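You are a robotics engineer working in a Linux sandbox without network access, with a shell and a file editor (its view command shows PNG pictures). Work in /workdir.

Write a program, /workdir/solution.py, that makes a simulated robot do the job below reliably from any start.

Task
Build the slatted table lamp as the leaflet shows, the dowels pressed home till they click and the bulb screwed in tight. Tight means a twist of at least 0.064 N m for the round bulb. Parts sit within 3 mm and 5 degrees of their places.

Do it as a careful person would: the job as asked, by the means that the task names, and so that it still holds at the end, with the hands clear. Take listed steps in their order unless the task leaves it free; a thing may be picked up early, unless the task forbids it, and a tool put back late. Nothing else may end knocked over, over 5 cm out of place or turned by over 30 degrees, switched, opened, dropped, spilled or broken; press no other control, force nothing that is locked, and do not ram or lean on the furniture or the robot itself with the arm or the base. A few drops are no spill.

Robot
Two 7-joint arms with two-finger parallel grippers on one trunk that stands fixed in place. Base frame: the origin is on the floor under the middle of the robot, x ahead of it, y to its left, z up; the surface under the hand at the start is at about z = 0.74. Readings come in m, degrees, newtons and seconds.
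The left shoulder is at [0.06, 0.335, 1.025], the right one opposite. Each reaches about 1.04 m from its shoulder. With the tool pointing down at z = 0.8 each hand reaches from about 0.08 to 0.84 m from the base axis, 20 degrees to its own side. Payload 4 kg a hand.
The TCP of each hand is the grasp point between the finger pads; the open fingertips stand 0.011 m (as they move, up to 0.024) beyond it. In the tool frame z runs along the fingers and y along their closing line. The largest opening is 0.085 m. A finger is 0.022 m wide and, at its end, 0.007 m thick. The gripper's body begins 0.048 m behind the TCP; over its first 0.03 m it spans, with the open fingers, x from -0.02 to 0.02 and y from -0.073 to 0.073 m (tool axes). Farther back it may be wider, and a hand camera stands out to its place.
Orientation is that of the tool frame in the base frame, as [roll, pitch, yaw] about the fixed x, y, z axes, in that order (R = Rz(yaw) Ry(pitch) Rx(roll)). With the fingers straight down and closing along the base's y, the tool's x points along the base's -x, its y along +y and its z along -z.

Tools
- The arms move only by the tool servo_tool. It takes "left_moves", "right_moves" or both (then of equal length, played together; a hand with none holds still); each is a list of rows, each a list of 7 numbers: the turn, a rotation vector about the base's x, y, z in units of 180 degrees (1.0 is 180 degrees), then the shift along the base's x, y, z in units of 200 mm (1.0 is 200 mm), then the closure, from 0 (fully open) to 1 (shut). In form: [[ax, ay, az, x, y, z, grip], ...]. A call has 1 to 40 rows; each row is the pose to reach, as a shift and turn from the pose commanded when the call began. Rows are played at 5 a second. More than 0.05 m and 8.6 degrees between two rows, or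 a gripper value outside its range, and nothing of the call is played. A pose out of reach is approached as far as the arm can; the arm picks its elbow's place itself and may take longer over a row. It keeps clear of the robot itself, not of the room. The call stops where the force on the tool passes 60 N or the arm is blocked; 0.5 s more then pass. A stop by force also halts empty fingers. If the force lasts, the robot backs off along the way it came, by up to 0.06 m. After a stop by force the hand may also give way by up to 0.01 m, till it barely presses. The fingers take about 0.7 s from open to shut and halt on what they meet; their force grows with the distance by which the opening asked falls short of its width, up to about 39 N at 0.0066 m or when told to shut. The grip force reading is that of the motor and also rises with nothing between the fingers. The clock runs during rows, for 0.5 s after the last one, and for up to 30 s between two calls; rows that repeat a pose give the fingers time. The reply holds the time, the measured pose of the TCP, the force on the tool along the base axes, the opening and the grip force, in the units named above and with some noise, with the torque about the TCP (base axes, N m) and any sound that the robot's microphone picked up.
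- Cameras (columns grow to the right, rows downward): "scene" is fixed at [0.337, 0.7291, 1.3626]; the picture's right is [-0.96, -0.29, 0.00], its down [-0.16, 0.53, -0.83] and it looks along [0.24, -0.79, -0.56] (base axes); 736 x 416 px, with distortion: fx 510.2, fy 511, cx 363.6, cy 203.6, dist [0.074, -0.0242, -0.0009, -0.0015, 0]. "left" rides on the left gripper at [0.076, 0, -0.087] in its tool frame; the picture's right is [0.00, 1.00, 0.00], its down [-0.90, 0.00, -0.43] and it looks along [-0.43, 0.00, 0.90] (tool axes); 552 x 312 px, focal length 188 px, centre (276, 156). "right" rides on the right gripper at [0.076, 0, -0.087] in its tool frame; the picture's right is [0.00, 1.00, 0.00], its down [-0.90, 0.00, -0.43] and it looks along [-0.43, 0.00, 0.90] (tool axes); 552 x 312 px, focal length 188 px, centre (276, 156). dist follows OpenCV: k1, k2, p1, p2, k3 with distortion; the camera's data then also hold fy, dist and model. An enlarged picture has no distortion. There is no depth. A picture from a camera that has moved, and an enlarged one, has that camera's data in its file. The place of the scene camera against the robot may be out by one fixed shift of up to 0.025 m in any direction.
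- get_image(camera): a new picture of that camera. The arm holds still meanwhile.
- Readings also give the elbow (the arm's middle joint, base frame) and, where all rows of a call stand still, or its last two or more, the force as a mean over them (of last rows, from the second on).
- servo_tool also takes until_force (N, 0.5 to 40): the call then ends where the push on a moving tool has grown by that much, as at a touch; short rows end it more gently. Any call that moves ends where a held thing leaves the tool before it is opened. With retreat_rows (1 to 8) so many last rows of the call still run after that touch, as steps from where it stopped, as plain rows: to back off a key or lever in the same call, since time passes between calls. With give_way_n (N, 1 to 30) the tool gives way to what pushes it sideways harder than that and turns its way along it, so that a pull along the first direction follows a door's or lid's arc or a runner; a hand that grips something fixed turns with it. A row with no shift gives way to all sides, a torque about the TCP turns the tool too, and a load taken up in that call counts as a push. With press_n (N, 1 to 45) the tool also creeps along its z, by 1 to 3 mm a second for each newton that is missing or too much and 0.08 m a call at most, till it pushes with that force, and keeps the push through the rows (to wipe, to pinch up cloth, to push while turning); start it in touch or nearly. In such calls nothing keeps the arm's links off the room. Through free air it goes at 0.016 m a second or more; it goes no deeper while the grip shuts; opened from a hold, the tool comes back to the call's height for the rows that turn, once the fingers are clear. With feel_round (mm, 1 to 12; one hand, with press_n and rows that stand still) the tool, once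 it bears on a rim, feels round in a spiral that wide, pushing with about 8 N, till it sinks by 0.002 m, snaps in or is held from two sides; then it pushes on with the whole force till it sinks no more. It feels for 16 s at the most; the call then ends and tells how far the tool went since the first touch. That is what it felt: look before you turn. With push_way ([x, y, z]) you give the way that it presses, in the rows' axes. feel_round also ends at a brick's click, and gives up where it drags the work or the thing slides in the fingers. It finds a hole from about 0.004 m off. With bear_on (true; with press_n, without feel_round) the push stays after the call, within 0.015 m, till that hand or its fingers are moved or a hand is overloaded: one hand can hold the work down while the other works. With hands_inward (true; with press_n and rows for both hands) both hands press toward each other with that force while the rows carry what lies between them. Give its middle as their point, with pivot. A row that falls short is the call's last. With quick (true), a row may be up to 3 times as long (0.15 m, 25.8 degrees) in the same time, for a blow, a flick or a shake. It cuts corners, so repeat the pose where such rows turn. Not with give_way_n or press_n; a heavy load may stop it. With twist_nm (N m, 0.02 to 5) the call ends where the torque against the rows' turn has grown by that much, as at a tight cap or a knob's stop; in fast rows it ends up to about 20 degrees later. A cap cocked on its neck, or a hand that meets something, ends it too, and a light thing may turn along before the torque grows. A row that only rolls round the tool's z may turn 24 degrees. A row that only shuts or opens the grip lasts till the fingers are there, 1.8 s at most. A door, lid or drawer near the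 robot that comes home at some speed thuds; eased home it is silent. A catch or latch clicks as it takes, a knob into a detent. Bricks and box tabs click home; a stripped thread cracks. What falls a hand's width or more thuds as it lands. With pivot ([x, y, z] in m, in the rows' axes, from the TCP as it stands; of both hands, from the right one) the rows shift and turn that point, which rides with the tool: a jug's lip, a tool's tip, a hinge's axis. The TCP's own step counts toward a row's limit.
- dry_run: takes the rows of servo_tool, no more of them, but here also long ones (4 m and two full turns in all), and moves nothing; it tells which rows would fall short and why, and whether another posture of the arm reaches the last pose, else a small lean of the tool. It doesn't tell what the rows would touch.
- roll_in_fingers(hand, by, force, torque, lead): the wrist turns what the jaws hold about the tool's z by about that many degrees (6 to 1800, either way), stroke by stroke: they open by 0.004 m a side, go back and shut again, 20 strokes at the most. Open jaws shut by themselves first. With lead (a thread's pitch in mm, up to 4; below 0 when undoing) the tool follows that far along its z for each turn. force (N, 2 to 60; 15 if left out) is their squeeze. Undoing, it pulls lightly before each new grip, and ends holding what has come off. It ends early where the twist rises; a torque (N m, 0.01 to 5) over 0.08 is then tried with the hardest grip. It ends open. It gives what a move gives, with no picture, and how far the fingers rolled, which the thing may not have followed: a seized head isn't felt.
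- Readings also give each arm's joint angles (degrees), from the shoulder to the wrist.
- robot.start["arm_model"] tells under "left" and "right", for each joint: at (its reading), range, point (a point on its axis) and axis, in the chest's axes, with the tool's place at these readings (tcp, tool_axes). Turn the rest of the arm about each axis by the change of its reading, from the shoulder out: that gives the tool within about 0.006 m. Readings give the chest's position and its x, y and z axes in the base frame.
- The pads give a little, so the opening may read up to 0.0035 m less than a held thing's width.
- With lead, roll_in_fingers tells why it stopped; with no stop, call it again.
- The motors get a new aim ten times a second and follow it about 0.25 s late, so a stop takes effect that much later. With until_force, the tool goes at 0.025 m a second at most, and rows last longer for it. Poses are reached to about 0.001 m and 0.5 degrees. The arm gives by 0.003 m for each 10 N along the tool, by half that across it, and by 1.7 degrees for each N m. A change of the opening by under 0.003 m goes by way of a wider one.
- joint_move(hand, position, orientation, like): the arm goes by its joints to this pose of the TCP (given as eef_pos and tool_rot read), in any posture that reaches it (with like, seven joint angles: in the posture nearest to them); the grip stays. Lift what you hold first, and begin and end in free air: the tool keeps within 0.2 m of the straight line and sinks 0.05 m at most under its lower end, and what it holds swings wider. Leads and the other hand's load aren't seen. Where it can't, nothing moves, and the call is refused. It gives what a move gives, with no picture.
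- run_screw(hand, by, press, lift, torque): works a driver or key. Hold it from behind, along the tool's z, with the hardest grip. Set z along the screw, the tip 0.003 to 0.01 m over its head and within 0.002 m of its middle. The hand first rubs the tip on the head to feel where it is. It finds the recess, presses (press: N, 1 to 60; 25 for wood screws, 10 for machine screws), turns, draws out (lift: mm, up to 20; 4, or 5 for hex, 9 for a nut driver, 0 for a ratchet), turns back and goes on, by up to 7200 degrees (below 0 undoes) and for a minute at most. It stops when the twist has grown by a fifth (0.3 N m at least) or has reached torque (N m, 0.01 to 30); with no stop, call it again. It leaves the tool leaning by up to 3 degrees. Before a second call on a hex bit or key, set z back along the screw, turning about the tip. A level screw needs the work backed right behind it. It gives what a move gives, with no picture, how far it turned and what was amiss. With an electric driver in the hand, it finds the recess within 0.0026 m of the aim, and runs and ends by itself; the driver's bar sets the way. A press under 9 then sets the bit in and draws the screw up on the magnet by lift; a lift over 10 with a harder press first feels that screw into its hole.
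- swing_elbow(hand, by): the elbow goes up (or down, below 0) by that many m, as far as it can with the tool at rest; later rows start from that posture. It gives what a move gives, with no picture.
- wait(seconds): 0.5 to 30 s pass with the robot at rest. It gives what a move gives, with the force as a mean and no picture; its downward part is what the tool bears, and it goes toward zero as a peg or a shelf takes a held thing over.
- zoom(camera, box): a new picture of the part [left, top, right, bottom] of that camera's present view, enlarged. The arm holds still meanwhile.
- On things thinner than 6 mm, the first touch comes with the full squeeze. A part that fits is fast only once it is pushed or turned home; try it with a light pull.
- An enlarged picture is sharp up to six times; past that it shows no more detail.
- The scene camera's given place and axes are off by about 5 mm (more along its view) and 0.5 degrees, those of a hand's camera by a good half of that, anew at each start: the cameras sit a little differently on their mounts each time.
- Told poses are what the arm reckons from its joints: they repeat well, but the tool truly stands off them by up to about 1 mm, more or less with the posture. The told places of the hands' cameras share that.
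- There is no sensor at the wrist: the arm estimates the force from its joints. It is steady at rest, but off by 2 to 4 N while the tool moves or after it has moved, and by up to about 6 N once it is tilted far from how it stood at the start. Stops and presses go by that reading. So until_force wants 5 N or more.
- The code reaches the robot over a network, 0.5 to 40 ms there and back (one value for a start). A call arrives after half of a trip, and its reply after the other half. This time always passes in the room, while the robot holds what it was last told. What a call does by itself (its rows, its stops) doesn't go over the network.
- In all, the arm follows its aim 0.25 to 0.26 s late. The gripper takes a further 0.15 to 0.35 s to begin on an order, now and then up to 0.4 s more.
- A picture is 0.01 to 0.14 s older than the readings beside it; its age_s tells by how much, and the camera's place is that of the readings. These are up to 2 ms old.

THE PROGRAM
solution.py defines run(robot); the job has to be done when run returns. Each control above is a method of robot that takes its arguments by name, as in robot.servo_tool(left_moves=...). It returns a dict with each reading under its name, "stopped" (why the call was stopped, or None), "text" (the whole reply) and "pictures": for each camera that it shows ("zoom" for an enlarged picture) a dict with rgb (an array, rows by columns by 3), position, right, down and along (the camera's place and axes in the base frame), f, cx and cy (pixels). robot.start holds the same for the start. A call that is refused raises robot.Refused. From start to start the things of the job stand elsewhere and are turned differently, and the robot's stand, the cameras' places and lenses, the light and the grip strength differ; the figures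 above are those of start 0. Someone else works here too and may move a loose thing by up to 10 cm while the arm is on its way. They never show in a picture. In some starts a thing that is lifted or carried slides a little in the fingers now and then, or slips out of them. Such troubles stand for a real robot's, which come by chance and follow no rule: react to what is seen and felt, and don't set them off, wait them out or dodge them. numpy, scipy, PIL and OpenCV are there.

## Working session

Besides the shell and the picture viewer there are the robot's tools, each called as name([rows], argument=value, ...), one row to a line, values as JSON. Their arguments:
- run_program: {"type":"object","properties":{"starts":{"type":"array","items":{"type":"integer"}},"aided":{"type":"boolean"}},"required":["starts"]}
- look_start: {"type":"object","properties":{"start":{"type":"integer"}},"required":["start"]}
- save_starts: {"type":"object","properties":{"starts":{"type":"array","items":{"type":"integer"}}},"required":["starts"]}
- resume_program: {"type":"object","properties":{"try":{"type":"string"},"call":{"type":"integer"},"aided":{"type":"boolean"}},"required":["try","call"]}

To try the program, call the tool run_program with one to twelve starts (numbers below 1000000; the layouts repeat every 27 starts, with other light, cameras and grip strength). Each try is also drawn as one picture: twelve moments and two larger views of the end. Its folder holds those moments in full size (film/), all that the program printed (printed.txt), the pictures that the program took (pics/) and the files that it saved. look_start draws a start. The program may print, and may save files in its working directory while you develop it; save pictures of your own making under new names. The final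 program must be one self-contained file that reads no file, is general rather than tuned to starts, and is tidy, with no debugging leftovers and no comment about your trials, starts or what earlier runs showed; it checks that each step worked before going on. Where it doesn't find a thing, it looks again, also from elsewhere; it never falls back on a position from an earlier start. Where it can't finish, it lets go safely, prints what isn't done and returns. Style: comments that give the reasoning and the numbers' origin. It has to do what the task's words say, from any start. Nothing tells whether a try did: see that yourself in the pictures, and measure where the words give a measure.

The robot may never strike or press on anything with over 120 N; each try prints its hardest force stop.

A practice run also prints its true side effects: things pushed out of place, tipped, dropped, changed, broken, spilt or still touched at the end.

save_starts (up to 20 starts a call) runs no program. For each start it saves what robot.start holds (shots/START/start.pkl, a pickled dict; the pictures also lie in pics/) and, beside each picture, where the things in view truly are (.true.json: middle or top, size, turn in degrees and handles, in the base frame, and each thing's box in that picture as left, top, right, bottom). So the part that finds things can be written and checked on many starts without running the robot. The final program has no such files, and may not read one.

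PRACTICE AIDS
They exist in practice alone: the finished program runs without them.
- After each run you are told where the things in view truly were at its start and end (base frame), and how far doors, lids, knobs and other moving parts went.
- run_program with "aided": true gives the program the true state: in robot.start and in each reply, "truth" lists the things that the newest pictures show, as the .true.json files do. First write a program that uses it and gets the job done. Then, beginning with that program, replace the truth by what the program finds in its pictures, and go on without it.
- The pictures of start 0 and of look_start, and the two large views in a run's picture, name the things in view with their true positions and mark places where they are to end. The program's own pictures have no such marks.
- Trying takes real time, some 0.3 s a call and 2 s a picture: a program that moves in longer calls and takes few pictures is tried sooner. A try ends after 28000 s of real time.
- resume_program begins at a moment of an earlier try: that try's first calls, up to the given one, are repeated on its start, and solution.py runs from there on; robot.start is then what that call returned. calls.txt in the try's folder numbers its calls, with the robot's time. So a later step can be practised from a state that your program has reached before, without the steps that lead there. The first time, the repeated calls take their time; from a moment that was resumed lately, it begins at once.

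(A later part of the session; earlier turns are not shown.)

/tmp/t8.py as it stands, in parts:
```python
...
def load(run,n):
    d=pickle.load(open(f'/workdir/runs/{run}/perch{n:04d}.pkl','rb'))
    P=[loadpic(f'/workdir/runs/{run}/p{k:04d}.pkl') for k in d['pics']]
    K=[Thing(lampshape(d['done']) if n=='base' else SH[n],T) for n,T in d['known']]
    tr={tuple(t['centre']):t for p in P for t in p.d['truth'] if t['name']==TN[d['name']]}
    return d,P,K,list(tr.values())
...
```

run_program(starts=[147,148,162,163,164,165,166,167,168,169,170,171], aided=true)

```text
start 147: the program ran to its end; ended at 1064 s after 502 calls; force stops 0; side effects: none; picture: runs/017_start147/film.png
truly, at the start (base frame, m): lamp base middle [0.598, 0.06, 0.768], turned 5.0 degrees; tube shade middle [0.417, 0.1, 0.792], turned 100.0 degrees; long slat middle [0.521, 0.282, 0.751], turned -87.0 degrees; long slat middle [0.611, 0.275, 0.751], turned 116.0 degrees; short slat middle [0.466, -0.155, 0.751], turned 30.0 degrees; short slat middle [0.608, -0.172, 0.751], turned 166.0 degrees; long slat middle [0.41, 0.224, 0.751], turned 52.0 degrees; long slat middle [0.709, 0.313, 0.751], turned -77.0 degrees; short slat middle [0.44, -0.321, 0.751], turned 39.0 degrees; short slat middle [0.585, -0.346, 0.751], turned -142.0 degrees; lamp frame middle [0.784, -0.383, 0.749], turned 18.0 degrees; beech dowel middle [0.77, 0.33, 0.811], turned 180.0 degrees; beech dowel middle [0.77, 0.29, 0.811], turned 180.0 degrees; beech dowel middle [0.77, 0.25, 0.811], turned 180.0 degrees; beech dowel middle [0.77, 0.21, 0.811], turned 180.0 degrees; round bulb middle [0.768, 0.064, 0.776], turned -19.0 degrees
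truly, at the end (base frame, m): lamp base middle [0.559, 0.018, 0.768], turned 0.0 degrees; tube shade middle [0.558, 0.018, 0.818], turned 115.0 degrees; long slat middle [0.559, -0.028, 0.821], turned 0.0 degrees; long slat middle [0.56, 0.064, 0.777], turned 180.0 degrees; short slat middle [0.493, 0.019, 0.799], turned -90.0 degrees; long slat middle [0.559, -0.028, 0.777], turned 0.0 degrees; long slat middle [0.56, 0.064, 0.821], turned 180.0 degrees; short slat middle [0.494, 0.019, 0.843], turned 90.0 degrees; lamp frame middle [0.56, 0.018, 0.863], turned -1.0 degrees; beech dowel middle [0.626, 0.063, 0.815], turned 135.0 degrees; beech dowel middle [0.625, -0.028, 0.815], turned 147.0 degrees; round bulb middle [0.559, 0.018, 0.811], turned 152.0 degrees; regulator bonnet middle [0.63, 0.535, 0.777], turned 180.0 degrees; regulator knob middle [0.63, 0.45, 0.752], turned 180.0 degrees; quick coupler middle [0.725, 0.515, 0.778], turned 180.0 degrees; quick coupler middle [0.725, 0.575, 0.778], turned 180.0 degrees
Trying again: the dowel slipped out of the fingers.
Trying again: the long slat slipped out of the fingers.
Trying again: the short slat slipped out of the fingers.
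The lamp is built.
calls 502 pics 129 t 1064 real 1097 cpu 57

start 148: the program ran to its end; ended at 1102 s after 531 calls; force stops 0; side effects: none; picture: runs/017_start148/film.png
truly, at the start (base frame, m): lamp base middle [0.448, -0.051, 0.768], turned -13.0 degrees; tube shade middle [0.616, 0.108, 0.792], turned -36.0 degrees; long slat middle [0.645, 0.252, 0.751], turned -85.0 degrees; long slat middle [0.482, 0.376, 0.751], turned 154.0 degrees; short slat middle [0.5, -0.241, 0.751], turned 52.0 degrees; short slat middle [0.753, -0.383, 0.751], turned 106.0 degrees; long slat middle [0.463, 0.201, 0.751], turned 108.0 degrees; long slat middle [0.708, -0.012, 0.751], turned -105.0 degrees; short slat middle [0.629, -0.38, 0.751], turned -2.0 degrees; short slat middle [0.622, -0.12, 0.751], turned 104.0 degrees; lamp frame middle [0.737, -0.21, 0.749], turned 84.0 degrees; beech dowel middle [0.77, 0.33, 0.811], turned -180.0 degrees; beech dowel middle [0.77, 0.29, 0.811], turned -180.0 degrees; beech dowel middle [0.77, 0.25, 0.811], turned -180.0 degrees; beech dowel middle [0.77, 0.21, 0.811], turned -180.0 degrees; round bulb middle [0.616, 0.39, 0.776], turned 122.0 degrees
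truly, at the end (base frame, m): lamp base middle [0.448, -0.051, 0.768], turned -13.0 degrees; tube shade middle [0.616, 0.108, 0.792], turned -36.0 degrees; long slat middle [0.645, 0.252, 0.751], turned -85.0 degrees; long slat middle [0.482, 0.376, 0.751], turned 154.0 degrees; short slat middle [0.5, -0.241, 0.751], turned 52.0 degrees; short slat middle [0.753, -0.383, 0.751], turned 106.0 degrees; long slat middle [0.463, 0.201, 0.751], turned 108.0 degrees; long slat middle [0.708, -0.012, 0.751], turned -105.0 degrees; short slat middle [0.629, -0.38, 0.751], turned -2.0 degrees; short slat middle [0.622, -0.12, 0.751], turned 104.0 degrees; lamp frame middle [0.737, -0.21, 0.749], turned 84.0 degrees; beech dowel middle [0.77, 0.33, 0.811], turned -180.0 degrees; beech dowel middle [0.77, 0.29, 0.811], turned -180.0 degrees; beech dowel middle [0.535, 0.131, 0.745], turned 130.0 degrees; beech dowel middle [0.373, -0.08, 0.815], turned 162.0 degrees; round bulb middle [0.616, 0.39, 0.776], turned 122.0 degrees
Trying again: the dowel slipped out of the fingers.
Trying again: the right arm fell short of a pose.
Trying again: the right arm fell short of a pose.
Trying again: the right arm fell short of a pose.
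Trying again: the right arm fell short of a pose.
Trying again: the right arm fell short of a pose.
Trying again: the right arm fell short of a pose.
Trying again: the right arm fell short of a pose.
Trying again: the right arm fell short of a pose.
Trying again: the right arm fell short of a pose.
Trying again: the right arm fell short of a pose.
Trying again: the right arm fell short of a pose.
Trying again: the right arm fell short of a pose.
Trying again: the dowel slipped out of the fingers.
Trying again: the left arm fell short of a pose.
Trying again: the hand met something on its way to the dowel.
Trying again: the hand met something on its way to the dowel.
Trying again: the hand met something on its way to the dowel.
Trying again: the hand met something on its way to the dowel.
Trying again: the hand met something on its way to the dowel.
Trying again: the hand met something on its way to the dowel.
Trying again: the hand met something on its way to the dowel.
Trying again: the hand met something on its way to the dowel.
Trying again: the hand met something on its way to the dowel.
Trying again: the left arm fell short of a pose.
Trying again: the hand met something on its way to the dowel.
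Trying again: the hand met something on its way to the dowel.
Trying again: the hand met something on its way to the dowel.
Trying again: the hand met something on its way to the dowel.
Trying again: the hand met something on its way to the dowel.
Trying again: the hand met something on its way to the dowel.
Trying again: the hand met something on its way to the dowel.
Trying again: the hand met something on its way to the dowel.
Stopped: a step kept failing. Not fitted: dowel, dowel, dowel, bulb, tube shade, long slat, long slat, short slat, short slat, long slat, long slat, short slat, short slat, frame.
calls 531 pics 138 t 1102 real 915 cpu 52

start 162: the program ran to its end; ended at 1306 s after 610 calls; force stops 0; side effects: none; picture: runs/017_start162/film.png
truly, at the start (base frame, m): lamp base middle [0.7, -0.104, 0.768], turned 177.0 degrees; tube shade middle [0.639, 0.061, 0.792], turned 121.0 degrees; long slat middle [0.372, 0.142, 0.751], turned -164.0 degrees; long slat middle [0.561, 0.246, 0.751], turned -60.0 degrees; short slat middle [0.348, -0.256, 0.751], turned 94.0 degrees; short slat middle [0.549, -0.208, 0.751], turned -91.0 degrees; long slat middle [0.405, -0.028, 0.751], turned -40.0 degrees; long slat middle [0.683, 0.197, 0.751], turned 103.0 degrees; short slat middle [0.473, -0.238, 0.751], turned 114.0 degrees; short slat middle [0.42, -0.38, 0.751], turned 166.0 degrees; lamp frame middle [0.721, -0.312, 0.749], turned 91.0 degrees; beech dowel middle [0.77, 0.33, 0.811], turned 180.0 degrees; beech dowel middle [0.77, 0.29, 0.811], turned 180.0 degrees; beech dowel middle [0.77, 0.25, 0.811], turned 180.0 degrees; beech dowel middle [0.77, 0.21, 0.811], turned 180.0 degrees; round bulb middle [0.731,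 0.05, 0.776], turned -82.0 degrees
truly, at the end (base frame, m): lamp base middle [0.48, 0.0, 0.768], turned 180.0 degrees; tube shade middle [0.48, 0.0, 0.818], turned -35.0 degrees; long slat middle [0.48, -0.046, 0.777], turned 180.0 degrees; long slat middle [0.48, 0.046, 0.777], turned 0.0 degrees; short slat middle [0.415, 0.001, 0.843], turned 90.0 degrees; short slat middle [0.414, 0.0, 0.799], turned -90.0 degrees; long slat middle [0.481, 0.046, 0.821], turned 0.0 degrees; long slat middle [0.48, -0.046, 0.821], turned 180.0 degrees; lamp frame middle [0.481, 0.0, 0.863], turned 180.0 degrees; beech dowel middle [0.547, 0.046, 0.815], turned 149.0 degrees; beech dowel middle [0.546, -0.046, 0.815], turned 134.0 degrees; round bulb middle [0.48, 0.0, 0.811], turned 71.0 degrees; regulator bonnet middle [0.63, 0.535, 0.777], turned 180.0 degrees; regulator knob middle [0.63, 0.45, 0.752], turned 180.0 degrees
Trying again: the tube shade slipped out of the fingers.
Trying again: the short slat slipped out of the fingers.
Trying again: the frame slipped out of the fingers.
Trying again: the frame slipped out of the fingers.
The lamp is built.
calls 610 pics 155 t 1306 real 1313 cpu 64

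start 163: the program ran to its end; ended at 1221 s after 540 calls; force stops 0; side effects: none; picture: runs/017_start163/film.png
truly, at the start (base frame, m): lamp base middle [0.573, -0.073, 0.768], turned -6.0 degrees; tube shade middle [0.766, -0.158, 0.792], turned -164.0 degrees; long slat middle [0.577, 0.037, 0.751], turned -3.0 degrees; long slat middle [0.585, 0.177, 0.751], turned -93.0 degrees; short slat middle [0.362, -0.222, 0.751], turned 93.0 degrees; short slat middle [0.515, -0.355, 0.751], turned -30.0 degrees; long slat middle [0.67, 0.179, 0.751], turned -90.0 degrees; long slat middle [0.332, 0.117, 0.751], turned -123.0 degrees; short slat middle [0.536, -0.534, 0.751], turned 28.0 degrees; short slat middle [0.498, -0.204, 0.751], turned -6.0 degrees; lamp frame middle [0.733, -0.451, 0.749], turned -97.0 degrees; beech dowel middle [0.77, 0.23, 0.811], turned 180.0 degrees; beech dowel middle [0.77, 0.19, 0.811], turned 180.0 degrees; beech dowel middle [0.77, 0.15, 0.811], turned 180.0 degrees; beech dowel middle [0.77, 0.11, 0.811], turned 180.0 degrees; round bulb middle [0.741, 0.284, 0.776], turned 172.0 degrees
truly, at the end (base frame, m): lamp base middle [0.54, -0.041, 0.768], turned 0.0 degrees; tube shade middle [0.54, -0.041, 0.818], turned -130.0 degrees; long slat middle [0.541, 0.006, 0.821], turned 0.0 degrees; long slat middle [0.54, -0.087, 0.777], turned -180.0 degrees; short slat middle [0.474, -0.041, 0.799], turned 90.0 degrees; short slat middle [0.606, -0.04, 0.799], turned 90.0 degrees; long slat middle [0.54, 0.005, 0.777], turned 0.0 degrees; long slat middle [0.541, -0.086, 0.821], turned -180.0 degrees; short slat middle [0.475, -0.04, 0.843], turned 90.0 degrees; short slat middle [0.607, -0.04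, 0.843], turned 90.0 degrees; lamp frame middle [0.541, -0.04, 0.863], turned 0.0 degrees; beech dowel middle [0.607, 0.006, 0.815], turned 151.0 degrees; beech dowel middle [0.607, -0.086, 0.815], turned 135.0 degrees; round bulb middle [0.54, -0.041, 0.811], turned -32.0 degrees; regulator bonnet middle [0.63, 0.435, 0.777], turned 180.0 degrees; regulator knob middle [0.63, 0.35, 0.752], turned 180.0 degrees
Trying again: the short slat slipped out of the fingers.
Trying again: the frame slipped out of the fingers.
The lamp is built.
calls 540 pics 136 t 1221 real 1308 cpu 136

start 164: the program ran to its end; ended at 1001 s after 481 calls; force stops 0; side effects: none; picture: runs/017_start164/film.png
truly, at the start (base frame, m): lamp base middle [0.45, 0.009, 0.768], turned 79.0 degrees; tube shade middle [0.556, 0.2, 0.792], turned 75.0 degrees; long slat middle [0.405, 0.378, 0.751], turned 98.0 degrees; long slat middle [0.532, 0.37, 0.751], turned -105.0 degrees; short slat middle [0.555, -0.161, 0.751], turned -5.0 degrees; short slat middle [0.626, -0.008, 0.751], turned 2.0 degrees; long slat middle [0.618, 0.298, 0.751], turned -91.0 degrees; long slat middle [0.687, 0.362, 0.751], turned -83.0 degrees; short slat middle [0.397, -0.186, 0.751], turned 67.0 degrees; short slat middle [0.726, -0.363, 0.751], turned -80.0 degrees; lamp frame middle [0.742, -0.159, 0.749], turned -97.0 degrees; beech dowel middle [0.77, 0.43, 0.811], turned 180.0 degrees; beech dowel middle [0.77, 0.39, 0.811], turned 180.0 degrees; beech dowel middle [0.77, 0.35, 0.811], turned 180.0 degrees; beech dowel middle [0.77, 0.31, 0.811], turned 180.0 degrees; round bulb middle [0.68, 0.062, 0.776], turned 29.0 degrees
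truly, at the end (base frame, m): lamp base middle [0.45, 0.009, 0.768], turned 79.0 degrees; tube shade middle [0.45, 0.008, 0.818], turned 50.0 degrees; long slat middle [0.496, 0.0, 0.821], turned 79.0 degrees; long slat middle [0.406, 0.018, 0.777], turned -101.0 degrees; short slat middle [0.463, 0.074, 0.799], turned -11.0 degrees; short slat middle [0.438, -0.056, 0.799], turned -11.0 degrees; long slat middle [0.496, 0.0, 0.777], turned -101.0 degrees; long slat middle [0.406, 0.018, 0.821], turned -101.0 degrees; short slat middle [0.439, -0.056, 0.843], turned -11.0 degrees; short slat middle [0.464, 0.073, 0.843], turned 169.0 degrees; lamp frame middle [0.451, 0.009, 0.863], turned -101.0 degrees; beech dowel middle [0.418, 0.083, 0.815], turned 123.0 degrees; beech dowel middle [0.509, 0.065, 0.815], turned 124.0 degrees; beech dowel middle [0.393, -0.047, 0.815], turned 109.0 degrees; beech dowel middle [0.483, -0.065, 0.815], turned 139.0 degrees; round bulb middle [0.45, 0.009, 0.811], turned -159.0 degrees
Trying again: the tube shade is not where it was.
Trying again: the short slat slipped out of the fingers.
Trying again: the short slat slipped out of the fingers.
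The lamp is built.
calls 481 pics 128 t 1001 real 1075 cpu 40

start 165: the program ran to its end; ended at 1353 s after 700 calls; force stops 0; side effects: none; picture: runs/017_start165/film.png
truly, at the start (base frame, m): lamp base middle [0.6, 0.05, 0.768], turned -90.0 degrees; tube shade middle [0.398, 0.027, 0.792], turned 18.0 degrees; long slat middle [0.395, 0.167, 0.751], turned 79.0 degrees; long slat middle [0.491, 0.363, 0.751], turned 22.0 degrees; short slat middle [0.744, 0.093, 0.751], turned -160.0 degrees; short slat middle [0.48, -0.142, 0.751], turned 167.0 degrees; long slat middle [0.608, 0.261, 0.751], turned -86.0 degrees; long slat middle [0.708, 0.335, 0.751], turned 92.0 degrees; short slat middle [0.526, -0.246, 0.751], turned -7.0 degrees; short slat middle [0.647, -0.381, 0.751], turned -91.0 degrees; lamp frame middle [0.7, -0.135, 0.749], turned 1.0 degrees; beech dowel middle [0.77, 0.43, 0.811], turned 180.0 degrees; beech dowel middle [0.77, 0.39, 0.811], turned 180.0 degrees; beech dowel middle [0.77, 0.35, 0.811], turned 180.0 degrees; beech dowel middle [0.77, 0.31, 0.811], turned 180.0 degrees; round bulb middle [0.478, 0.047, 0.776], turned -121.0 degrees
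truly, at the end (base frame, m): lamp base middle [0.539, 0.019, 0.768], turned -121.0 degrees; tube shade middle [0.54, 0.02, 0.818], turned 17.0 degrees; long slat middle [0.499, 0.043, 0.777], turned 59.0 degrees; long slat middle [0.52, 0.279, 0.822], turned 120.0 degrees; short slat middle [0.506, -0.037, 0.799], turned 150.0 degrees; short slat middle [0.573, 0.076, 0.799], turned 149.0 degrees; long slat middle [0.579, -0.004, 0.777], turned -121.0 degrees; long slat middle [0.5, 0.042, 0.821], turned -121.0 degrees; short slat middle [0.526, -0.246, 0.751], turned -7.0 degrees; short slat middle [0.647, -0.381, 0.751], turned -91.0 degrees; lamp frame middle [0.7, -0.135, 0.749], turned 1.0 degrees; beech dowel middle [0.546, -0.061, 0.815], turned 119.0 degrees; beech dowel middle [0.466, -0.014, 0.815], turned 134.0 degrees; beech dowel middle [0.613, 0.053, 0.815], turned -42.0 degrees; beech dowel middle [0.534, 0.1, 0.815], turned 149.0 degrees; regulator bonnet middle [0.63, 0.635, 0.777], turned 180.0 degrees
Trying again: the dowel slipped out of the fingers.
Trying again: the dowel slipped out of the fingers.
Trying again: the bulb slipped out of the fingers.
Trying again: the fingers missed the long slat.
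Trying again: something has been moved.
Trying again: the long slat slipped out of the fingers.
Trying again: the long slat slipped out of the fingers.
Trying again: the long slat slipped out of the fingers.
Trying again: the long slat slipped out of the fingers.
Trying again: the hand met something on its way to the long slat.
Trying again: the hand met something on its way to the long slat.
Trying again: the hand met something on its way to the long slat.
Trying again: the hand met something on its way to the long slat.
Trying again: the hand met something on its way to the long slat.
Trying again: the hand met something on its way to the long slat.
Trying again: the hand met something on its way to the long slat.
Trying again: the hand met something on its way to the long slat.
Trying again: the hand met something on its way to the long slat.
Trying again: the hand met something on its way to the long slat.
Trying again: the hand met something on its way to the long slat.
Trying again: the hand met something on its way to the long slat.
Trying again: the hand met something on its way to the long slat.
Trying again: the hand met something on its way to the long slat.
Trying again: the hand met something on its way to the long slat.
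Trying again: the hand met something on its way to the long slat.
Trying again: the hand met something on its way to the long slat.
Stopped: a step kept failing. Not fitted: long slat, short slat, short slat, frame.
calls 700 pics 186 t 1353 real 1185 cpu 83

start 166: the program ran to its end; ended at 1303 s after 608 calls; force stops 0; side effects: none; picture: runs/017_start166/film.png
truly, at the start (base frame, m): lamp base middle [0.621, -0.06, 0.768], turned -79.0 degrees; tube shade middle [0.431, -0.074, 0.792], turned -152.0 degrees; long slat middle [0.654, 0.103, 0.751], turned -2.0 degrees; long slat middle [0.412, 0.092, 0.751], turned 66.0 degrees; short slat middle [0.791, 0.022, 0.751], turned -96.0 degrees; short slat middle [0.768, -0.156, 0.751], turned 54.0 degrees; long slat middle [0.633, 0.22, 0.751], turned 98.0 degrees; long slat middle [0.695, 0.301, 0.751], turned -87.0 degrees; short slat middle [0.334, -0.221, 0.751], turned -118.0 degrees; short slat middle [0.552, -0.32, 0.751], turned 80.0 degrees; lamp frame middle [0.819, -0.386, 0.749], turned 162.0 degrees; beech dowel middle [0.77, 0.33, 0.811], turned -180.0 degrees; beech dowel middle [0.77, 0.29, 0.811], turned -180.0 degrees; beech dowel middle [0.77, 0.25, 0.811], turned -180.0 degrees; beech dowel middle [0.77, 0.21, 0.811], turned -180.0 degrees; round bulb middle [0.512, 0.28, 0.776], turned 44.0 degrees
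truly, at the end (base frame, m): lamp base middle [0.559, -0.02, 0.768], turned -75.0 degrees; tube shade middle [0.558, -0.019, 0.818], turned 106.0 degrees; long slat middle [0.603, -0.007, 0.821], turned -75.0 degrees; long slat middle [0.514, -0.031, 0.777], turned 105.0 degrees; short slat middle [0.575, -0.082, 0.843], turned 15.0 degrees; short slat middle [0.542, 0.044, 0.799], turned 15.0 degrees; long slat middle [0.603, -0.008, 0.777], turned 105.0 degrees; long slat middle [0.514, -0.031, 0.821], turned -75.0 degrees; short slat middle [0.576, -0.083, 0.799], turned -165.0 degrees; short slat middle [0.542, 0.045, 0.843], turned 15.0 degrees; lamp frame middle [0.559, -0.018, 0.863], turned 105.0 degrees; beech dowel middle [0.62, -0.071, 0.815], turned 150.0 degrees; beech dowel middle [0.531, -0.095, 0.815], turned 135.0 degrees; beech dowel middle [0.586, 0.056, 0.815], turned 150.0 degrees; beech dowel middle [0.497, 0.033, 0.815], turned 135.0 degrees; round bulb middle [0.559, -0.02, 0.811], turned -162.0 degrees
Trying again: the dowel lies otherwise than planned for.
Trying again: the tube shade slipped out of the fingers.
Trying again: the frame slipped out of the fingers.
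The lamp is built.
calls 608 pics 150 t 1303 real 1336 cpu 49

start 167: the program ran to its end; ended at 1158 s after 554 calls; force stops 0; side effects: none; picture: runs/017_start167/film.png
truly, at the start (base frame, m): lamp base middle [0.648, -0.108, 0.768], turned 48.0 degrees; tube shade middle [0.43, 0.046, 0.792], turned -66.0 degrees; long slat middle [0.692, 0.106, 0.751], turned -55.0 degrees; long slat middle [0.531, 0.271, 0.751], turned -97.0 degrees; short slat middle [0.444, -0.135, 0.751], turned -110.0 degrees; short slat middle [0.504, -0.274, 0.751], turned 91.0 degrees; long slat middle [0.333, 0.165, 0.751], turned -109.0 degrees; long slat middle [0.831, 0.309, 0.751], turned 107.0 degrees; short slat middle [0.423, -0.462, 0.751], turned 101.0 degrees; short slat middle [0.601, -0.407, 0.751], turned 85.0 degrees; lamp frame middle [0.765, -0.45, 0.749], turned 175.0 degrees; beech dowel middle [0.77, 0.28, 0.811], turned -180.0 degrees; beech dowel middle [0.77, 0.24, 0.811], turned -180.0 degrees; beech dowel middle [0.77, 0.2, 0.811], turned -180.0 degrees; beech dowel middle [0.77, 0.16, 0.811], turned -180.0 degrees; round bulb middle [0.604, 0.247, 0.776], turned 14.0 degrees
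truly, at the end (base frame, m): lamp base middle [0.54, -0.02, 0.768], turned 45.0 degrees; tube shade middle [0.539, -0.021, 0.818], turned -80.0 degrees; long slat middle [0.572, -0.053, 0.777], turned -135.0 degrees; long slat middle [0.572, -0.053, 0.821], turned -135.0 degrees; short slat middle [0.586, 0.026, 0.799], turned -45.0 degrees; short slat middle [0.493, -0.067, 0.799], turned 135.0 degrees; long slat middle [0.507, 0.012, 0.777], turned -135.0 degrees; long slat middle [0.507, 0.012, 0.821], turned -135.0 degrees; short slat middle [0.586, 0.026, 0.843], turned -45.0 degrees; short slat middle [0.493, -0.067, 0.843], turned 135.0 degrees; lamp frame middle [0.54, -0.021, 0.863], turned -135.0 degrees; beech dowel middle [0.554, 0.059, 0.815], turned 151.0 degrees; beech dowel middle [0.619, -0.006, 0.815], turned 150.0 degrees; beech dowel middle [0.46, -0.035, 0.815], turned 135.0 degrees; beech dowel middle [0.525, -0.1, 0.815], turned 135.0 degrees; round bulb middle [0.54, -0.02, 0.811], turned 169.0 degrees
Trying again: the bulb slipped out of the fingers.
Trying again: the tube shade is not where it was.
Trying again: the frame slipped out of the fingers.
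The lamp is built.
calls 554 pics 137 t 1158 real 1182 cpu 43

start 168: the program ran to its end; ended at 610 s after 331 calls; force stops 0; side effects: none; picture: runs/017_start168/film.png
truly, at the start (base frame, m): lamp base middle [0.6, -0.1, 0.768], turned -90.0 degrees; tube shade middle [0.734, -0.09, 0.792], turned 124.0 degrees; long slat middle [0.476, 0.195, 0.751], turned -60.0 degrees; long slat middle [0.695, 0.099, 0.751], turned 88.0 degrees; short slat middle [0.401, -0.181, 0.751], turned 154.0 degrees; short slat middle [0.695, -0.345, 0.751], turned -7.0 degrees; long slat middle [0.422, -0.044, 0.751], turned -74.0 degrees; long slat middle [0.66, 0.281, 0.751], turned -103.0 degrees; short slat middle [0.415, -0.307, 0.751], turned -108.0 degrees; short slat middle [0.605, -0.526, 0.751], turned 152.0 degrees; lamp frame middle [0.873, -0.419, 0.749], turned -52.0 degrees; beech dowel middle [0.77, 0.28, 0.811], turned 180.0 degrees; beech dowel middle [0.77, 0.24, 0.811], turned 180.0 degrees; beech dowel middle [0.77, 0.2, 0.811], turned 180.0 degrees; beech dowel middle [0.77, 0.16, 0.811], turned 180.0 degrees; round bulb middle [0.594, 0.079, 0.776], turned -141.0 degrees
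truly, at the end (base frame, m): lamp base middle [0.481, -0.021, 0.768], turned -90.0 degrees; tube shade middle [0.734, -0.09, 0.792], turned 124.0 degrees; long slat middle [0.476, 0.195, 0.751], turned -60.0 degrees; long slat middle [0.695, 0.099, 0.751], turned 88.0 degrees; short slat middle [0.401, -0.181, 0.751], turned 154.0 degrees; short slat middle [0.695, -0.345, 0.751], turned -7.0 degrees; long slat middle [0.52, -0.38, 0.751], turned -150.0 degrees; long slat middle [0.66, 0.281, 0.751], turned -103.0 degrees; short slat middle [0.415, -0.307, 0.751], turned -108.0 degrees; short slat middle [0.605, -0.526, 0.751], turned 152.0 degrees; lamp frame middle [0.873, -0.419, 0.749], turned -52.0 degrees; beech dowel middle [0.77, 0.28, 0.811], turned 180.0 degrees; beech dowel middle [0.599, 0.245, 0.758], turned -78.0 degrees; beech dowel middle [0.528, 0.044, 0.815], turned 149.0 degrees; beech dowel middle [0.436, 0.045, 0.815], turned 164.0 degrees; round bulb middle [0.594, 0.079, 0.776], turned -141.0 degrees
Trying again: the dowel lies otherwise than planned for.
Trying again: the dowel lies otherwise than planned for.
Trying again: the dowel slipped out of the fingers.
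Trying again: the hand met something on its way to the dowel.
Trying again: the hand met something on its way to the dowel.
Trying again: the hand met something on its way to the dowel.
Trying again: the hand met something on its way to the dowel.
Trying again: the hand met something on its way to the dowel.
Trying again: the hand met something on its way to the dowel.
Trying again: the hand met something on its way to the dowel.
Trying again: the hand met something on its way to the dowel.
Trying again: the hand met something on its way to the dowel.
Trying again: the left arm fell short of a pose.
Trying again: the hand met something on its way to the dowel.
Trying again: the hand met something on its way to the dowel.
Trying again: the hand met something on its way to the dowel.
Trying again: the hand met something on its way to the dowel.
Trying again: the hand met something on its way to the dowel.
Trying again: the hand met something on its way to the dowel.
Trying again: the hand met something on its way to the dowel.
Trying again: the hand met something on its way to the dowel.
Stopped: a step kept failing. Not fitted: dowel, dowel, bulb, tube shade, long slat, long slat, short slat, short slat, long slat, long slat, short slat, short slat, frame.
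calls 331 pics 94 t 610 real 554 cpu 44

start 169: the program ran to its end; ended at 1208 s after 556 calls; force stops 0; side effects: none; picture: runs/017_start169/film.png
truly, at the start (base frame, m): lamp base middle [0.526, -0.106, 0.768], turned 26.0 degrees; tube shade middle [0.587, 0.06, 0.792], turned 87.0 degrees; long slat middle [0.455, 0.081, 0.751], turned 132.0 degrees; long slat middle [0.559, 0.237, 0.751], turned -85.0 degrees; short slat middle [0.646, -0.309, 0.751], turned -78.0 degrees; short slat middle [0.586, -0.461, 0.751], turned -96.0 degrees; long slat middle [0.665, 0.24, 0.751], turned -88.0 degrees; long slat middle [0.726, -0.043, 0.751], turned -105.0 degrees; short slat middle [0.744, -0.206, 0.751], turned 89.0 degrees; short slat middle [0.436, -0.475, 0.751], turned -153.0 degrees; lamp frame middle [0.765, -0.431, 0.749], turned -90.0 degrees; beech dowel middle [0.77, 0.28, 0.811], turned 180.0 degrees; beech dowel middle [0.77, 0.24, 0.811], turned 180.0 degrees; beech dowel middle [0.77, 0.2, 0.811], turned 180.0 degrees; beech dowel middle [0.77, 0.16, 0.811], turned 180.0 degrees; round bulb middle [0.692, 0.091, 0.776], turned -68.0 degrees
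truly, at the end (base frame, m): lamp base middle [0.48, -0.101, 0.768], turned 0.0 degrees; tube shade middle [0.479, -0.1, 0.818], turned 71.0 degrees; long slat middle [0.48, -0.147, 0.777], turned 0.0 degrees; long slat middle [0.48, -0.055, 0.821], turned -180.0 degrees; short slat middle [0.414, -0.101, 0.799], turned -90.0 degrees; short slat middle [0.414, -0.101, 0.843], turned -90.0 degrees; long slat middle [0.48, -0.147, 0.821], turned -180.0 degrees; long slat middle [0.479, -0.055, 0.777], turned -180.0 degrees; short slat middle [0.546, -0.101, 0.799], turned 90.0 degrees; short slat middle [0.547, -0.1, 0.843], turned -90.0 degrees; lamp frame middle [0.481, -0.1, 0.863], turned 0.0 degrees; beech dowel middle [0.414, -0.055, 0.815], turned 135.0 degrees; beech dowel middle [0.414, -0.147, 0.815], turned 9.0 degrees; round bulb middle [0.48, -0.101, 0.811], turned 103.0 degrees; regulator bonnet middle [0.63, 0.485, 0.777], turned 180.0 degrees; regulator knob middle [0.63, 0.4, 0.752], turned 180.0 degrees
Trying again: the dowel slipped out of the fingers.
Trying again: the long slat slipped out of the fingers.
The lamp is built.
calls 556 pics 137 t 1208 real 1264 cpu 60

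start 170: the program ran to its end; ended at 4301 s after 1635 calls; force stops 0; side effects: none; picture: runs/017_start170/film.png
truly, at the start (base frame, m): lamp base middle [0.623, -0.073, 0.768], turned 86.0 degrees; tube shade middle [0.419, 0.016, 0.792], turned -31.0 degrees; long slat middle [0.775, 0.359, 0.751], turned -178.0 degrees; long slat middle [0.62, 0.224, 0.751], turned -87.0 degrees; short slat middle [0.525, -0.238, 0.751], turned 161.0 degrees; short slat middle [0.434, -0.06, 0.751], turned 6.0 degrees; long slat middle [0.446, 0.11, 0.751], turned -172.0 degrees; long slat middle [0.709, 0.205, 0.751], turned -75.0 degrees; short slat middle [0.405, -0.35, 0.751], turned -175.0 degrees; short slat middle [0.553, -0.51, 0.751], turned 64.0 degrees; lamp frame middle [0.783, -0.451, 0.749], turned 10.0 degrees; beech dowel middle [0.77, 0.28, 0.811], turned -180.0 degrees; beech dowel middle [0.77, 0.24, 0.811], turned -180.0 degrees; beech dowel middle [0.77, 0.2, 0.811], turned -180.0 degrees; beech dowel middle [0.77, 0.16, 0.811], turned -180.0 degrees; round bulb middle [0.768, -0.201, 0.776], turned -143.0 degrees
truly, at the end (base frame, m): lamp base middle [0.561, -0.02, 0.768], turned 105.0 degrees; tube shade middle [0.419, 0.016, 0.792], turned -31.0 degrees; long slat middle [0.775, 0.359, 0.751], turned -178.0 degrees; long slat middle [0.621, 0.225, 0.751], turned -86.0 degrees; short slat middle [0.525, -0.238, 0.751], turned 161.0 degrees; short slat middle [0.459, 0.341, 0.751], turned -30.0 degrees; long slat middle [0.446, 0.11, 0.751], turned -172.0 degrees; long slat middle [0.709, 0.205, 0.751], turned -75.0 degrees; short slat middle [0.405, -0.35, 0.751], turned -175.0 degrees; short slat middle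 [0.553, -0.51, 0.751], turned 64.0 degrees; lamp frame middle [0.783, -0.451, 0.749], turned 10.0 degrees; beech dowel middle [0.77, 0.28, 0.811], turned -180.0 degrees; beech dowel middle [0.614, 0.129, 0.745], turned 34.0 degrees; beech dowel middle [0.534, -0.096, 0.815], turned 142.0 degrees; beech dowel middle [0.623, -0.072, 0.815], turned 150.0 degrees; round bulb middle [0.768, -0.201, 0.776], turned -143.0 degrees
Trying again: the dowel slipped out of the fingers.
Trying again: the dowel slipped out of the fingers.
Trying again: the dowel does not enter.
Trying again: the dowel does not enter.
Trying again: the dowel does not enter.
Trying again: the dowel does not enter.
Trying again: the dowel does not enter.
Trying again: the dowel does not enter.
Trying again: the dowel does not enter.
Trying again: the dowel does not enter.
Trying again: the dowel does not enter.
Trying again: the dowel does not enter.
Trying again: the dowel does not enter.
Trying again: the dowel does not enter.
Trying again: the dowel does not enter.
Trying again: the dowel does not enter.
Trying again: the dowel does not enter.
Trying again: the dowel does not enter.
Trying again: the dowel does not enter.
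Trying again: the dowel does not enter.
Trying again: the dowel does not enter.
Stopped: a step kept failing. Not fitted: dowel, dowel, bulb, tube shade, long slat, long slat, short slat, short slat, long slat, long slat, short slat, short slat, frame.
calls 1635 pics 481 t 4301 real 3400 cpu 187

start 171: the program ran to its end; ended at 513 s after 249 calls; force stops 0; side effects: none; picture: runs/017_start171/film.png
truly, at the start (base frame, m): lamp base middle [0.64, -0.019, 0.768], turned -175.0 degrees; tube shade middle [0.421, 0.014, 0.792], turned -75.0 degrees; long slat middle [0.446, 0.204, 0.751], turned 76.0 degrees; long slat middle [0.549, 0.272, 0.751], turned -123.0 degrees; short slat middle [0.573, -0.188, 0.751], turned -8.0 degrees; short slat middle [0.34, -0.118, 0.751], turned -94.0 degrees; long slat middle [0.684, 0.303, 0.751], turned -113.0 degrees; long slat middle [0.771, -0.033, 0.751], turned -94.0 degrees; short slat middle [0.497, -0.507, 0.751], turned 82.0 degrees; short slat middle [0.507, -0.328, 0.751], turned -124.0 degrees; lamp frame middle [0.72, -0.238, 0.749], turned 93.0 degrees; beech dowel middle [0.77, 0.33, 0.811], turned 180.0 degrees; beech dowel middle [0.77, 0.29, 0.811], turned 180.0 degrees; beech dowel middle [0.77, 0.25, 0.811], turned 180.0 degrees; beech dowel middle [0.77, 0.21, 0.811], turned 180.0 degrees; round bulb middle [0.612, 0.134, 0.776], turned -3.0 degrees
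truly, at the end (base frame, m): lamp base middle [0.556, -0.024, 0.768], turned 165.0 degrees; tube shade middle [0.421, 0.014, 0.792], turned -75.0 degrees; long slat middle [0.446, 0.204, 0.751], turned 76.0 degrees; long slat middle [0.549, 0.272, 0.751], turned -123.0 degrees; short slat middle [0.573, -0.188, 0.751], turned -8.0 degrees; short slat middle [0.34, -0.118, 0.751], turned -94.0 degrees; long slat middle [0.684, 0.303, 0.751], turned -113.0 degrees; long slat middle [0.771, -0.033, 0.751], turned -94.0 degrees; short slat middle [0.497, -0.507, 0.751], turned 82.0 degrees; short slat middle [0.507, -0.328, 0.751], turned -124.0 degrees; lamp frame middle [0.72, -0.238, 0.749], turned 93.0 degrees; beech dowel middle [0.627, 0.226, 0.745], turned 156.0 degrees; beech dowel middle [0.609, -0.086, 0.815], turned 135.0 degrees; beech dowel middle [0.504, 0.037, 0.815], turned 136.0 degrees; beech dowel middle [0.481, -0.052, 0.815], turned 34.0 degrees; round bulb middle [0.612, 0.134, 0.776], turned -3.0 degrees
Trying again: the base slipped out of the fingers.
Trying again: the dowel lies otherwise than planned for.
Trying again: the dowel slipped out of the fingers.
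Trying again: the dowel slipped out of the fingers.
Trying again: the left arm fell short of a pose.
Trying again: the left arm fell short of a pose.
Trying again: the left arm fell short of a pose.
Trying again: the left arm fell short of a pose.
Trying again: the left arm fell short of a pose.
Trying again: the left arm fell short of a pose.
Trying again: the left arm fell short of a pose.
Trying again: the left arm fell short of a pose.
Trying again: the left arm fell short of a pose.
Trying again: the left arm fell short of a pose.
Trying again: the left arm fell short of a pose.
Trying again: the left arm fell short of a pose.
Trying again: the left arm fell short of a pose.
Trying again: the left arm fell short of a pose.
Trying again: the left arm fell short of a pose.
Trying again: the left arm fell short of a pose.
Trying again: the left arm fell short of a pose.
Trying again: the left arm fell short of a pose.
Trying again: the left arm fell short of a pose.
Stopped: a step kept failing. Not fitted: dowel, bulb, tube shade, long slat, long slat, short slat, short slat, long slat, long slat, short slat, short slat, frame.
calls 249 pics 64 t 513 real 516 cpu 67
```

```bash
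cd /workdir && sh() { awk -v pat="$2" -v n=$3 -v b=$4 '{L[NR]=$0} $0~pat{c++; if(c==n){for(i=NR-b;i<=NR;i++)print L[i]; exit}}' runs/017_start$1/log.txt | sed 's/  */ /g;s/\[ /[/g' | cut -c1-165; }; echo 148a; sh 148 "fell short" 2 9; echo 148b; sh 148 "met something" 2 14; echo 168; sh 168 "met something" 2 14; echo 171; sh 171 "fell short" 2 9; echo 165;  sh 165 "met something" 2 12
```

```text
148a
 90 241.3 . r28u6 [491.9 47.2 801.6] [180. -45. 42.] F [0.2 0.6 1.1] w23.6 j1 25 j2 47 j7 26 
 91 241.3 FIT measure dowel share 1.00 n 76 moved [-0.1 0.6 0. ] [-0. 0. -0.] err [-0.9 -0.4 0. ] tilt 90.0/90
 92 244.5 . r13u6 [517.3 71.5 765.4] [180. -45. 42.] F [1. -0.6 0.8] w23.6 j1 27 j2 53 j7 27 
 93 246.2 . r3 [518.4 71.1 765.5] [180. -45. 42.] F [0.5 -0.8 1.2] w9.6 j1 27 j2 53 j7 27 
 94 247.7 . r5 [517.5 71.9 795.9] [180. -45. 42.] F [1.1 1.5 0.3] w9.6 j1 27 j2 48 j7 27 
 94 247.7 > insert dowel [-66. -46. 140.]y-105 0.0000
 95 249.8 . r8 [517.9 71.4 926.2] [180. -45. 42.] F [0.1 0.7 0.1] w9.6 j1 33 j2 29 j7 30 
 96 254.4 . r25 [403.3 -59.4 1022.3] [178. 39. 60.] F [0. -2. 0.6] w9.6 j1 58 j2 49 j7 31 
 96 254.4 off [7.5 9.3 2. ] [4.5 -4.4 -0.3]
 96 254.4 !! Trouble the right arm fell short of a pose
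148b
 378 860.4 > recover
 379 861.1 . l4 [615.7 204.8 841.2] [-176. -53. -140.] F [1.2 -0.8 0.9] w23.6 j1 -8 j2 86 j7 127 
 379 861.1 off [-10.7 -9.9 -10.3] [0. 0. 0.]
 380 863.1 . l7 [615.9 204.4 925.7] [-173. -50. -139.] F [0.8 0.6 -0.1] w23.6 j1 -12 j2 76 j7 122 
 380 863.1 > bring dowel
 380 863.1 > seek_strays
 380 863.1 > pick left dowel at [534. 130.7 745. ] grip [-18.9 0. 121.7] lean 55/35 yaw -139/-73 spare 14
 381 865.0 . l5 [638.9 221.4 927.4] [-169. -48. -138.] F [0.6 -0.1 -0.1] w23.6 j1 -13 j2 76 j7 123 
 383 866.2 . l3 [638.9 221.4 927.6] [-169. -48. -138.] F [0.7 -0.1 -0.3] w23.6 j1 -13 j2 76 j7 123 
 384 866.2 FIT measure dowel share 1.00 n 60 moved [-0.1 -0.2 0. ] [0. 0. -0.] err [-1.1 -0.5 0. ] tilt 90.0/90
 385 871.2 . l31u6 [614.4 201.5 829.1] [-176. -52. -139.] F [1.3 -1.2 1.2] w23.6 j1 -8 j2 86 j7 127 
 385 871.2 off [6.3 7.5 36.5] [0.1 -3.3 3.3]
 386 871.9 . l3 [614.7 203.3 839.2] [-176. -52. -139.] F [1. -1.2 1.4] w23.6 j1 -8 j2 86 j7 127 
 386 871.9 off [-6. -5.7 -26.4] [0. -0. 0.]
 386 871.9 !! Trouble the hand met something on its way to the dowel
168
 189 404.3 !! Trouble the hand met something on its way to the dowel
 189 404.3 > recover
 190 405.0 . l4 [613.7 246. 845.9] [179. 32. 5.] F [-1.2 0.1 -0.6] w23.9 j1 4 j2 76 j7 -13 
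 190 405.0 off [-10.7 -1.2 -17.1] [0. -0. -0.]
 190 405.0 > bring dowel
 190 405.0 > seek_strays
 190 405.0 > pick left dowel at [599.3 244.5 759.3] grip [-20.3 0. 54. ] lean 35/43 yaw 5/-60 spare 14
 191 406.9 . l6 [613.8 246.7 928. ] [178. 27. 5.] F [-1.3 -0.6 -0.8] w23.9 j1 3 j2 66 j7 -14 
 192 408.4 . l5 [641.6 248.2 927.9] [177. 21. 5.] F [-0.7 -0.7 -1.6] w23.9 j1 3 j2 64 j7 -14 
 194 409.6 . l3 [641.6 248.1 927.8] [177. 21. 5.] F [-0.7 -0.7 -1.5] w23.9 j1 3 j2 64 j7 -14 
 195 409.6 FIT measure dowel share 1.00 n 76 moved [-0.2 0.1 -0. ] [0. -0. -0.] err [0. -0.4 1.3] tilt 77.9/102
 196 414.5 . l25u6 [613.9 245.9 831.3] [179. 33. 5.] F [-1. 0.6 0.6] w23.9 j1 4 j2 77 j7 -13 
 196 414.5 off [1.2 0.1 13.4] [-0.3 -2.3 0.2]
 197 415.7 . l3 [613.7 246.1 844. ] [179. 33. 5.] F [-0.8 -0.3 -0.6] w23.9 j1 4 j2 77 j7 -13 
 197 415.7 !! Trouble the hand met something on its way to the dowel
171
 210 464.5 !! Trouble the left arm fell short of a pose
 210 464.5 > recover
 211 465.2 . l4 [648.4 263. 953.5] [160. 15. 24.] F [-1.8 -1.6 -0.2] w16.8 j1 21 j2 66 j7 -175 
 211 465.2 off [-1.6 -8. -18.3] [-0. -0. -0.]
 211 465.2 > bring dowel
 211 465.2 > seek_strays
 211 465.2 > pick left dowel at [625.2 223.9 745. ] grip [-22.4 0. 49.5] lean 35/55 yaw 67/-45 spare 14
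 212 466.9 . l14 [647.1 263.4 952.3] [160. 15. 25.] F [-1.6 -1.2 -2.2] w16.8 j1 21 j2 66 j7 -176 
 212 466.9 off [5.3 1.1 25.5] [1.3 -26.8 -32.3]
 212 466.9 !! Trouble the left arm fell short of a pose
165
 570 1254.1 > relocate long slat[520. 279. 822.]
 570 1254.1 > pick left long slat at [519.8 279.3 822. ] grip [-71.4 0. 28.4] lean 45/45 yaw 30/-60 spare 14
 571 1254.9 . l4 [587.8 322.4 959.1] [173. 37. 28.] F [-2.6 -2.7 1.6] w38.0 j1 -16 j2 64 j7 -35 
 571 1254.9 off [-8.4 -0.8 -5. ] [-0.8 -1.4 -0.7]
 572 1255.8 . l4 [589.8 322.1 961.2] [174. 37. 29.] F [-1.8 -2.7 1.3] w38.0 j1 -16 j2 64 j7 -36 
 572 1255.8 off [-6.4 -1.1 -2.9] [-0.5 -1.4 -0.2]
 574 1257.0 . l3 [589.5 322.4 961.3] [174. 37. 29.] F [-3.3 -3.8 0.2] w38.0 j1 -16 j2 64 j7 -36 
 575 1257.0 FIT measure long slat share 1.00 n 151 moved [-0.5 -0. 0. ] [0. -0. 0.1] err [-0.7 0.3 0. ] yaw 90.0 tilt 90.0/90
 576 1258.2 . l11u6 [583.9 318.2 954. ] [175. 38. 30.] F [-0.3 -1.1 0.2] w38.0 j1 -14 j2 64 j7 -34 
 576 1258.2 off [18.9 12.5 25.2] [-0. -7.5 2.8]
 577 1259.2 . l3 [588.7 323.2 962.5] [174. 37. 30.] F [-1.7 -1.1 -0.6] w38.0 j1 -13 j2 62 j7 -32 
 577 1259.2 off [-14.1 -7.5 -16.7] [-0.1 -1.6 1. ]
 577 1259.2 !! Trouble the hand met something on its way to the long slat
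```

```bash
cd /workdir && sh() { awk -v pat="$2" -v n=$3 -v b=$4 '{L[NR]=$0} $0~pat{c++; if(c==n){for(i=NR-b;i<=NR;i++)print L[i]; exit}}' runs/017_start$1/log.txt | sed 's/  */ /g;s/\[ /[/g' | cut -c1-150; }; echo 171; sh 171 "fell short" 1 24; python3 - <<'E'
import pickle,glob
f=glob.glob('/workdir/shots/*/start.pkl')[0]
d=pickle.load(open(f,'rb')); print(d['arm_model']['left'])
E
```

```text
171
 208 442.1 FIT on_the_base dowel share 0.00 n 0 moved [0. 0. 0.] [-0. 0. -0.] err [25.1 78.1 -44. ] tilt 90.0/1
 208 442.1 FIT on_the_base dowel share 0.00 n 0 moved [0. 0. 0.] [0. -0. 0.] err [25.1 78.1 -44. ] tilt 90.0/1
 208 442.1 FIT on_the_base dowel share 0.00 n 0 moved [0. 0. 0.] [-0. 0. 0.] err [25.1 78.1 -44. ] tilt 90.0/1
 208 442.1 FIT on_the_base dowel share 0.00 n 0 moved [0. 0. 0.] [-0. -0. -0.] err [25.1 78.1 -44. ] tilt 90.0/1
 208 442.1 FIT on_the_base dowel share 0.00 n 0 moved [0. 0. 0.] [0. 0. 0.] err [25.1 78.1 -44. ] tilt 90.0/1
 208 442.1 FIT on_the_base dowel share 0.00 n 0 moved [0. 0. 0.] [0. -0. -0.] err [25.1 78.1 -44. ] tilt 90.0/1
 208 442.1 FIT on_the_base dowel share 0.00 n 0 moved [0. 0. 0.] [0. -0. 0.] err [25.1 78.1 -44. ] tilt 90.0/1
 208 442.1 FIT on_the_base dowel share 0.00 n 0 moved [0. 0. 0.] [-0. -0. 0.] err [25.1 78.1 -44. ] tilt 90.0/1
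 208 442.1 FIT on_the_base dowel share 0.00 n 0 moved [0. 0. 0.] [0. -0. 0.] err [31.2 101.3 -44. ] tilt 90.0/1
 208 442.1 FIT on_the_base dowel share 0.00 n 0 moved [0. 0. 0.] [-0. 0. -0.] err [31.2 101.3 -44. ] tilt 90.0/1
 208 442.1 FIT on_the_base dowel share 0.00 n 0 moved [0. 0. 0.] [0. -0. 0.] err [31.2 101.3 -44. ] tilt 90.0/1
 208 442.1 FIT on_the_base dowel share 0.00 n 0 moved [0. 0. 0.] [-0. 0. 0.] err [31.2 101.3 -44. ] tilt 90.0/1
 208 442.1 FIT on_the_base dowel share 0.00 n 0 moved [0. 0. 0.] [-0. -0. -0.] err [31.2 101.3 -44. ] tilt 90.0/1
 208 442.1 FIT on_the_base dowel share 0.00 n 0 moved [0. 0. 0.] [0. 0. 0.] err [31.2 101.3 -44. ] tilt 90.0/1
 208 442.1 FIT on_the_base dowel share 0.00 n 0 moved [0. 0. 0.] [0. -0. -0.] err [31.2 101.3 -44. ] tilt 90.0/1
 208 442.1 FIT on_the_base dowel share 0.00 n 0 moved [0. 0. 0.] [0. -0. 0.] err [31.2 101.3 -44. ] tilt 90.0/1
 208 442.1 FIT on_the_base dowel share 0.00 n 0 moved [0. 0. 0.] [-0. -0. 0.] err [31.2 101.3 -44. ] tilt 90.0/1
 208 442.1 PERCH dowel 13.4s [626.9 227.4 746.4] err [-0.1 1.4 1.4] tilt 89.9/90
 208 442.1 > bring dowel
 208 442.1 > seek_strays
 208 442.1 > pick left dowel at [625.2 223.9 745. ] grip [-22.4 0. 49.5] lean 35/55 yaw 67/-45 spare 14
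 209 463.1 . l40 [651.3 262.1 954.9] [160. 14. 24.] F [-0.8 -0.8 -0.5] w16.8 j1 21 j2 66 j7 -175 
 210 464.5 . l4 [648.4 262.9 953.6] [160. 15. 24.] F [-1.2 -1.7 -0.1] w16.8 j1 21 j2 66 j7 -175 
 210 464.5 off [6.6 0.6 26.8] [1.5 -27.3 -33.4]
 210 464.5 !! Trouble the left arm fell short of a pose
{'at': [45.27, 23.68, 69.5, 89.6, -22.31, 82.14, -154.28], 'range': [[-175.0, 175.0], [-126.0, 126.0], [-175.0, 175.0], [2.0, 145.0], [-175.0, 175.0], [-117.0, 117.0], [-175.0, 175.0]], 'point': [[0.06, 0.33, -0.1284], [0.0638, 0.3338, 0.0], [0.1278, 0.2782, 0.1927], [0.1895, 0.2128, 0.3829], [0.3779, 0.2968, 0.3525], [0.4726, 0.3421, 0.3383], [0.4731, 0.3422, 0.1709]], 'axis': [[0.0, 0.0, -1.0], [0.7104, 0.7038, 0.0], [0.2826, -0.2853, 0.9158], [-0.3549, 0.8559, 0.3762], [0.8931, 0.4294, -0.1343], [-0.4333, 0.9012, 0.0001], [0.0021, 0.0011, -1.0]], 'slides': [False, False, False, False, False, False, False], 'tcp': [0.4734, 0.3423, 0.0288], 'tool_axes': [[-1.0, 0.0007, -0.0021], [0.0007, 1.0, 0.0011], [0.0021, 0.0011, -1.0]]}
```

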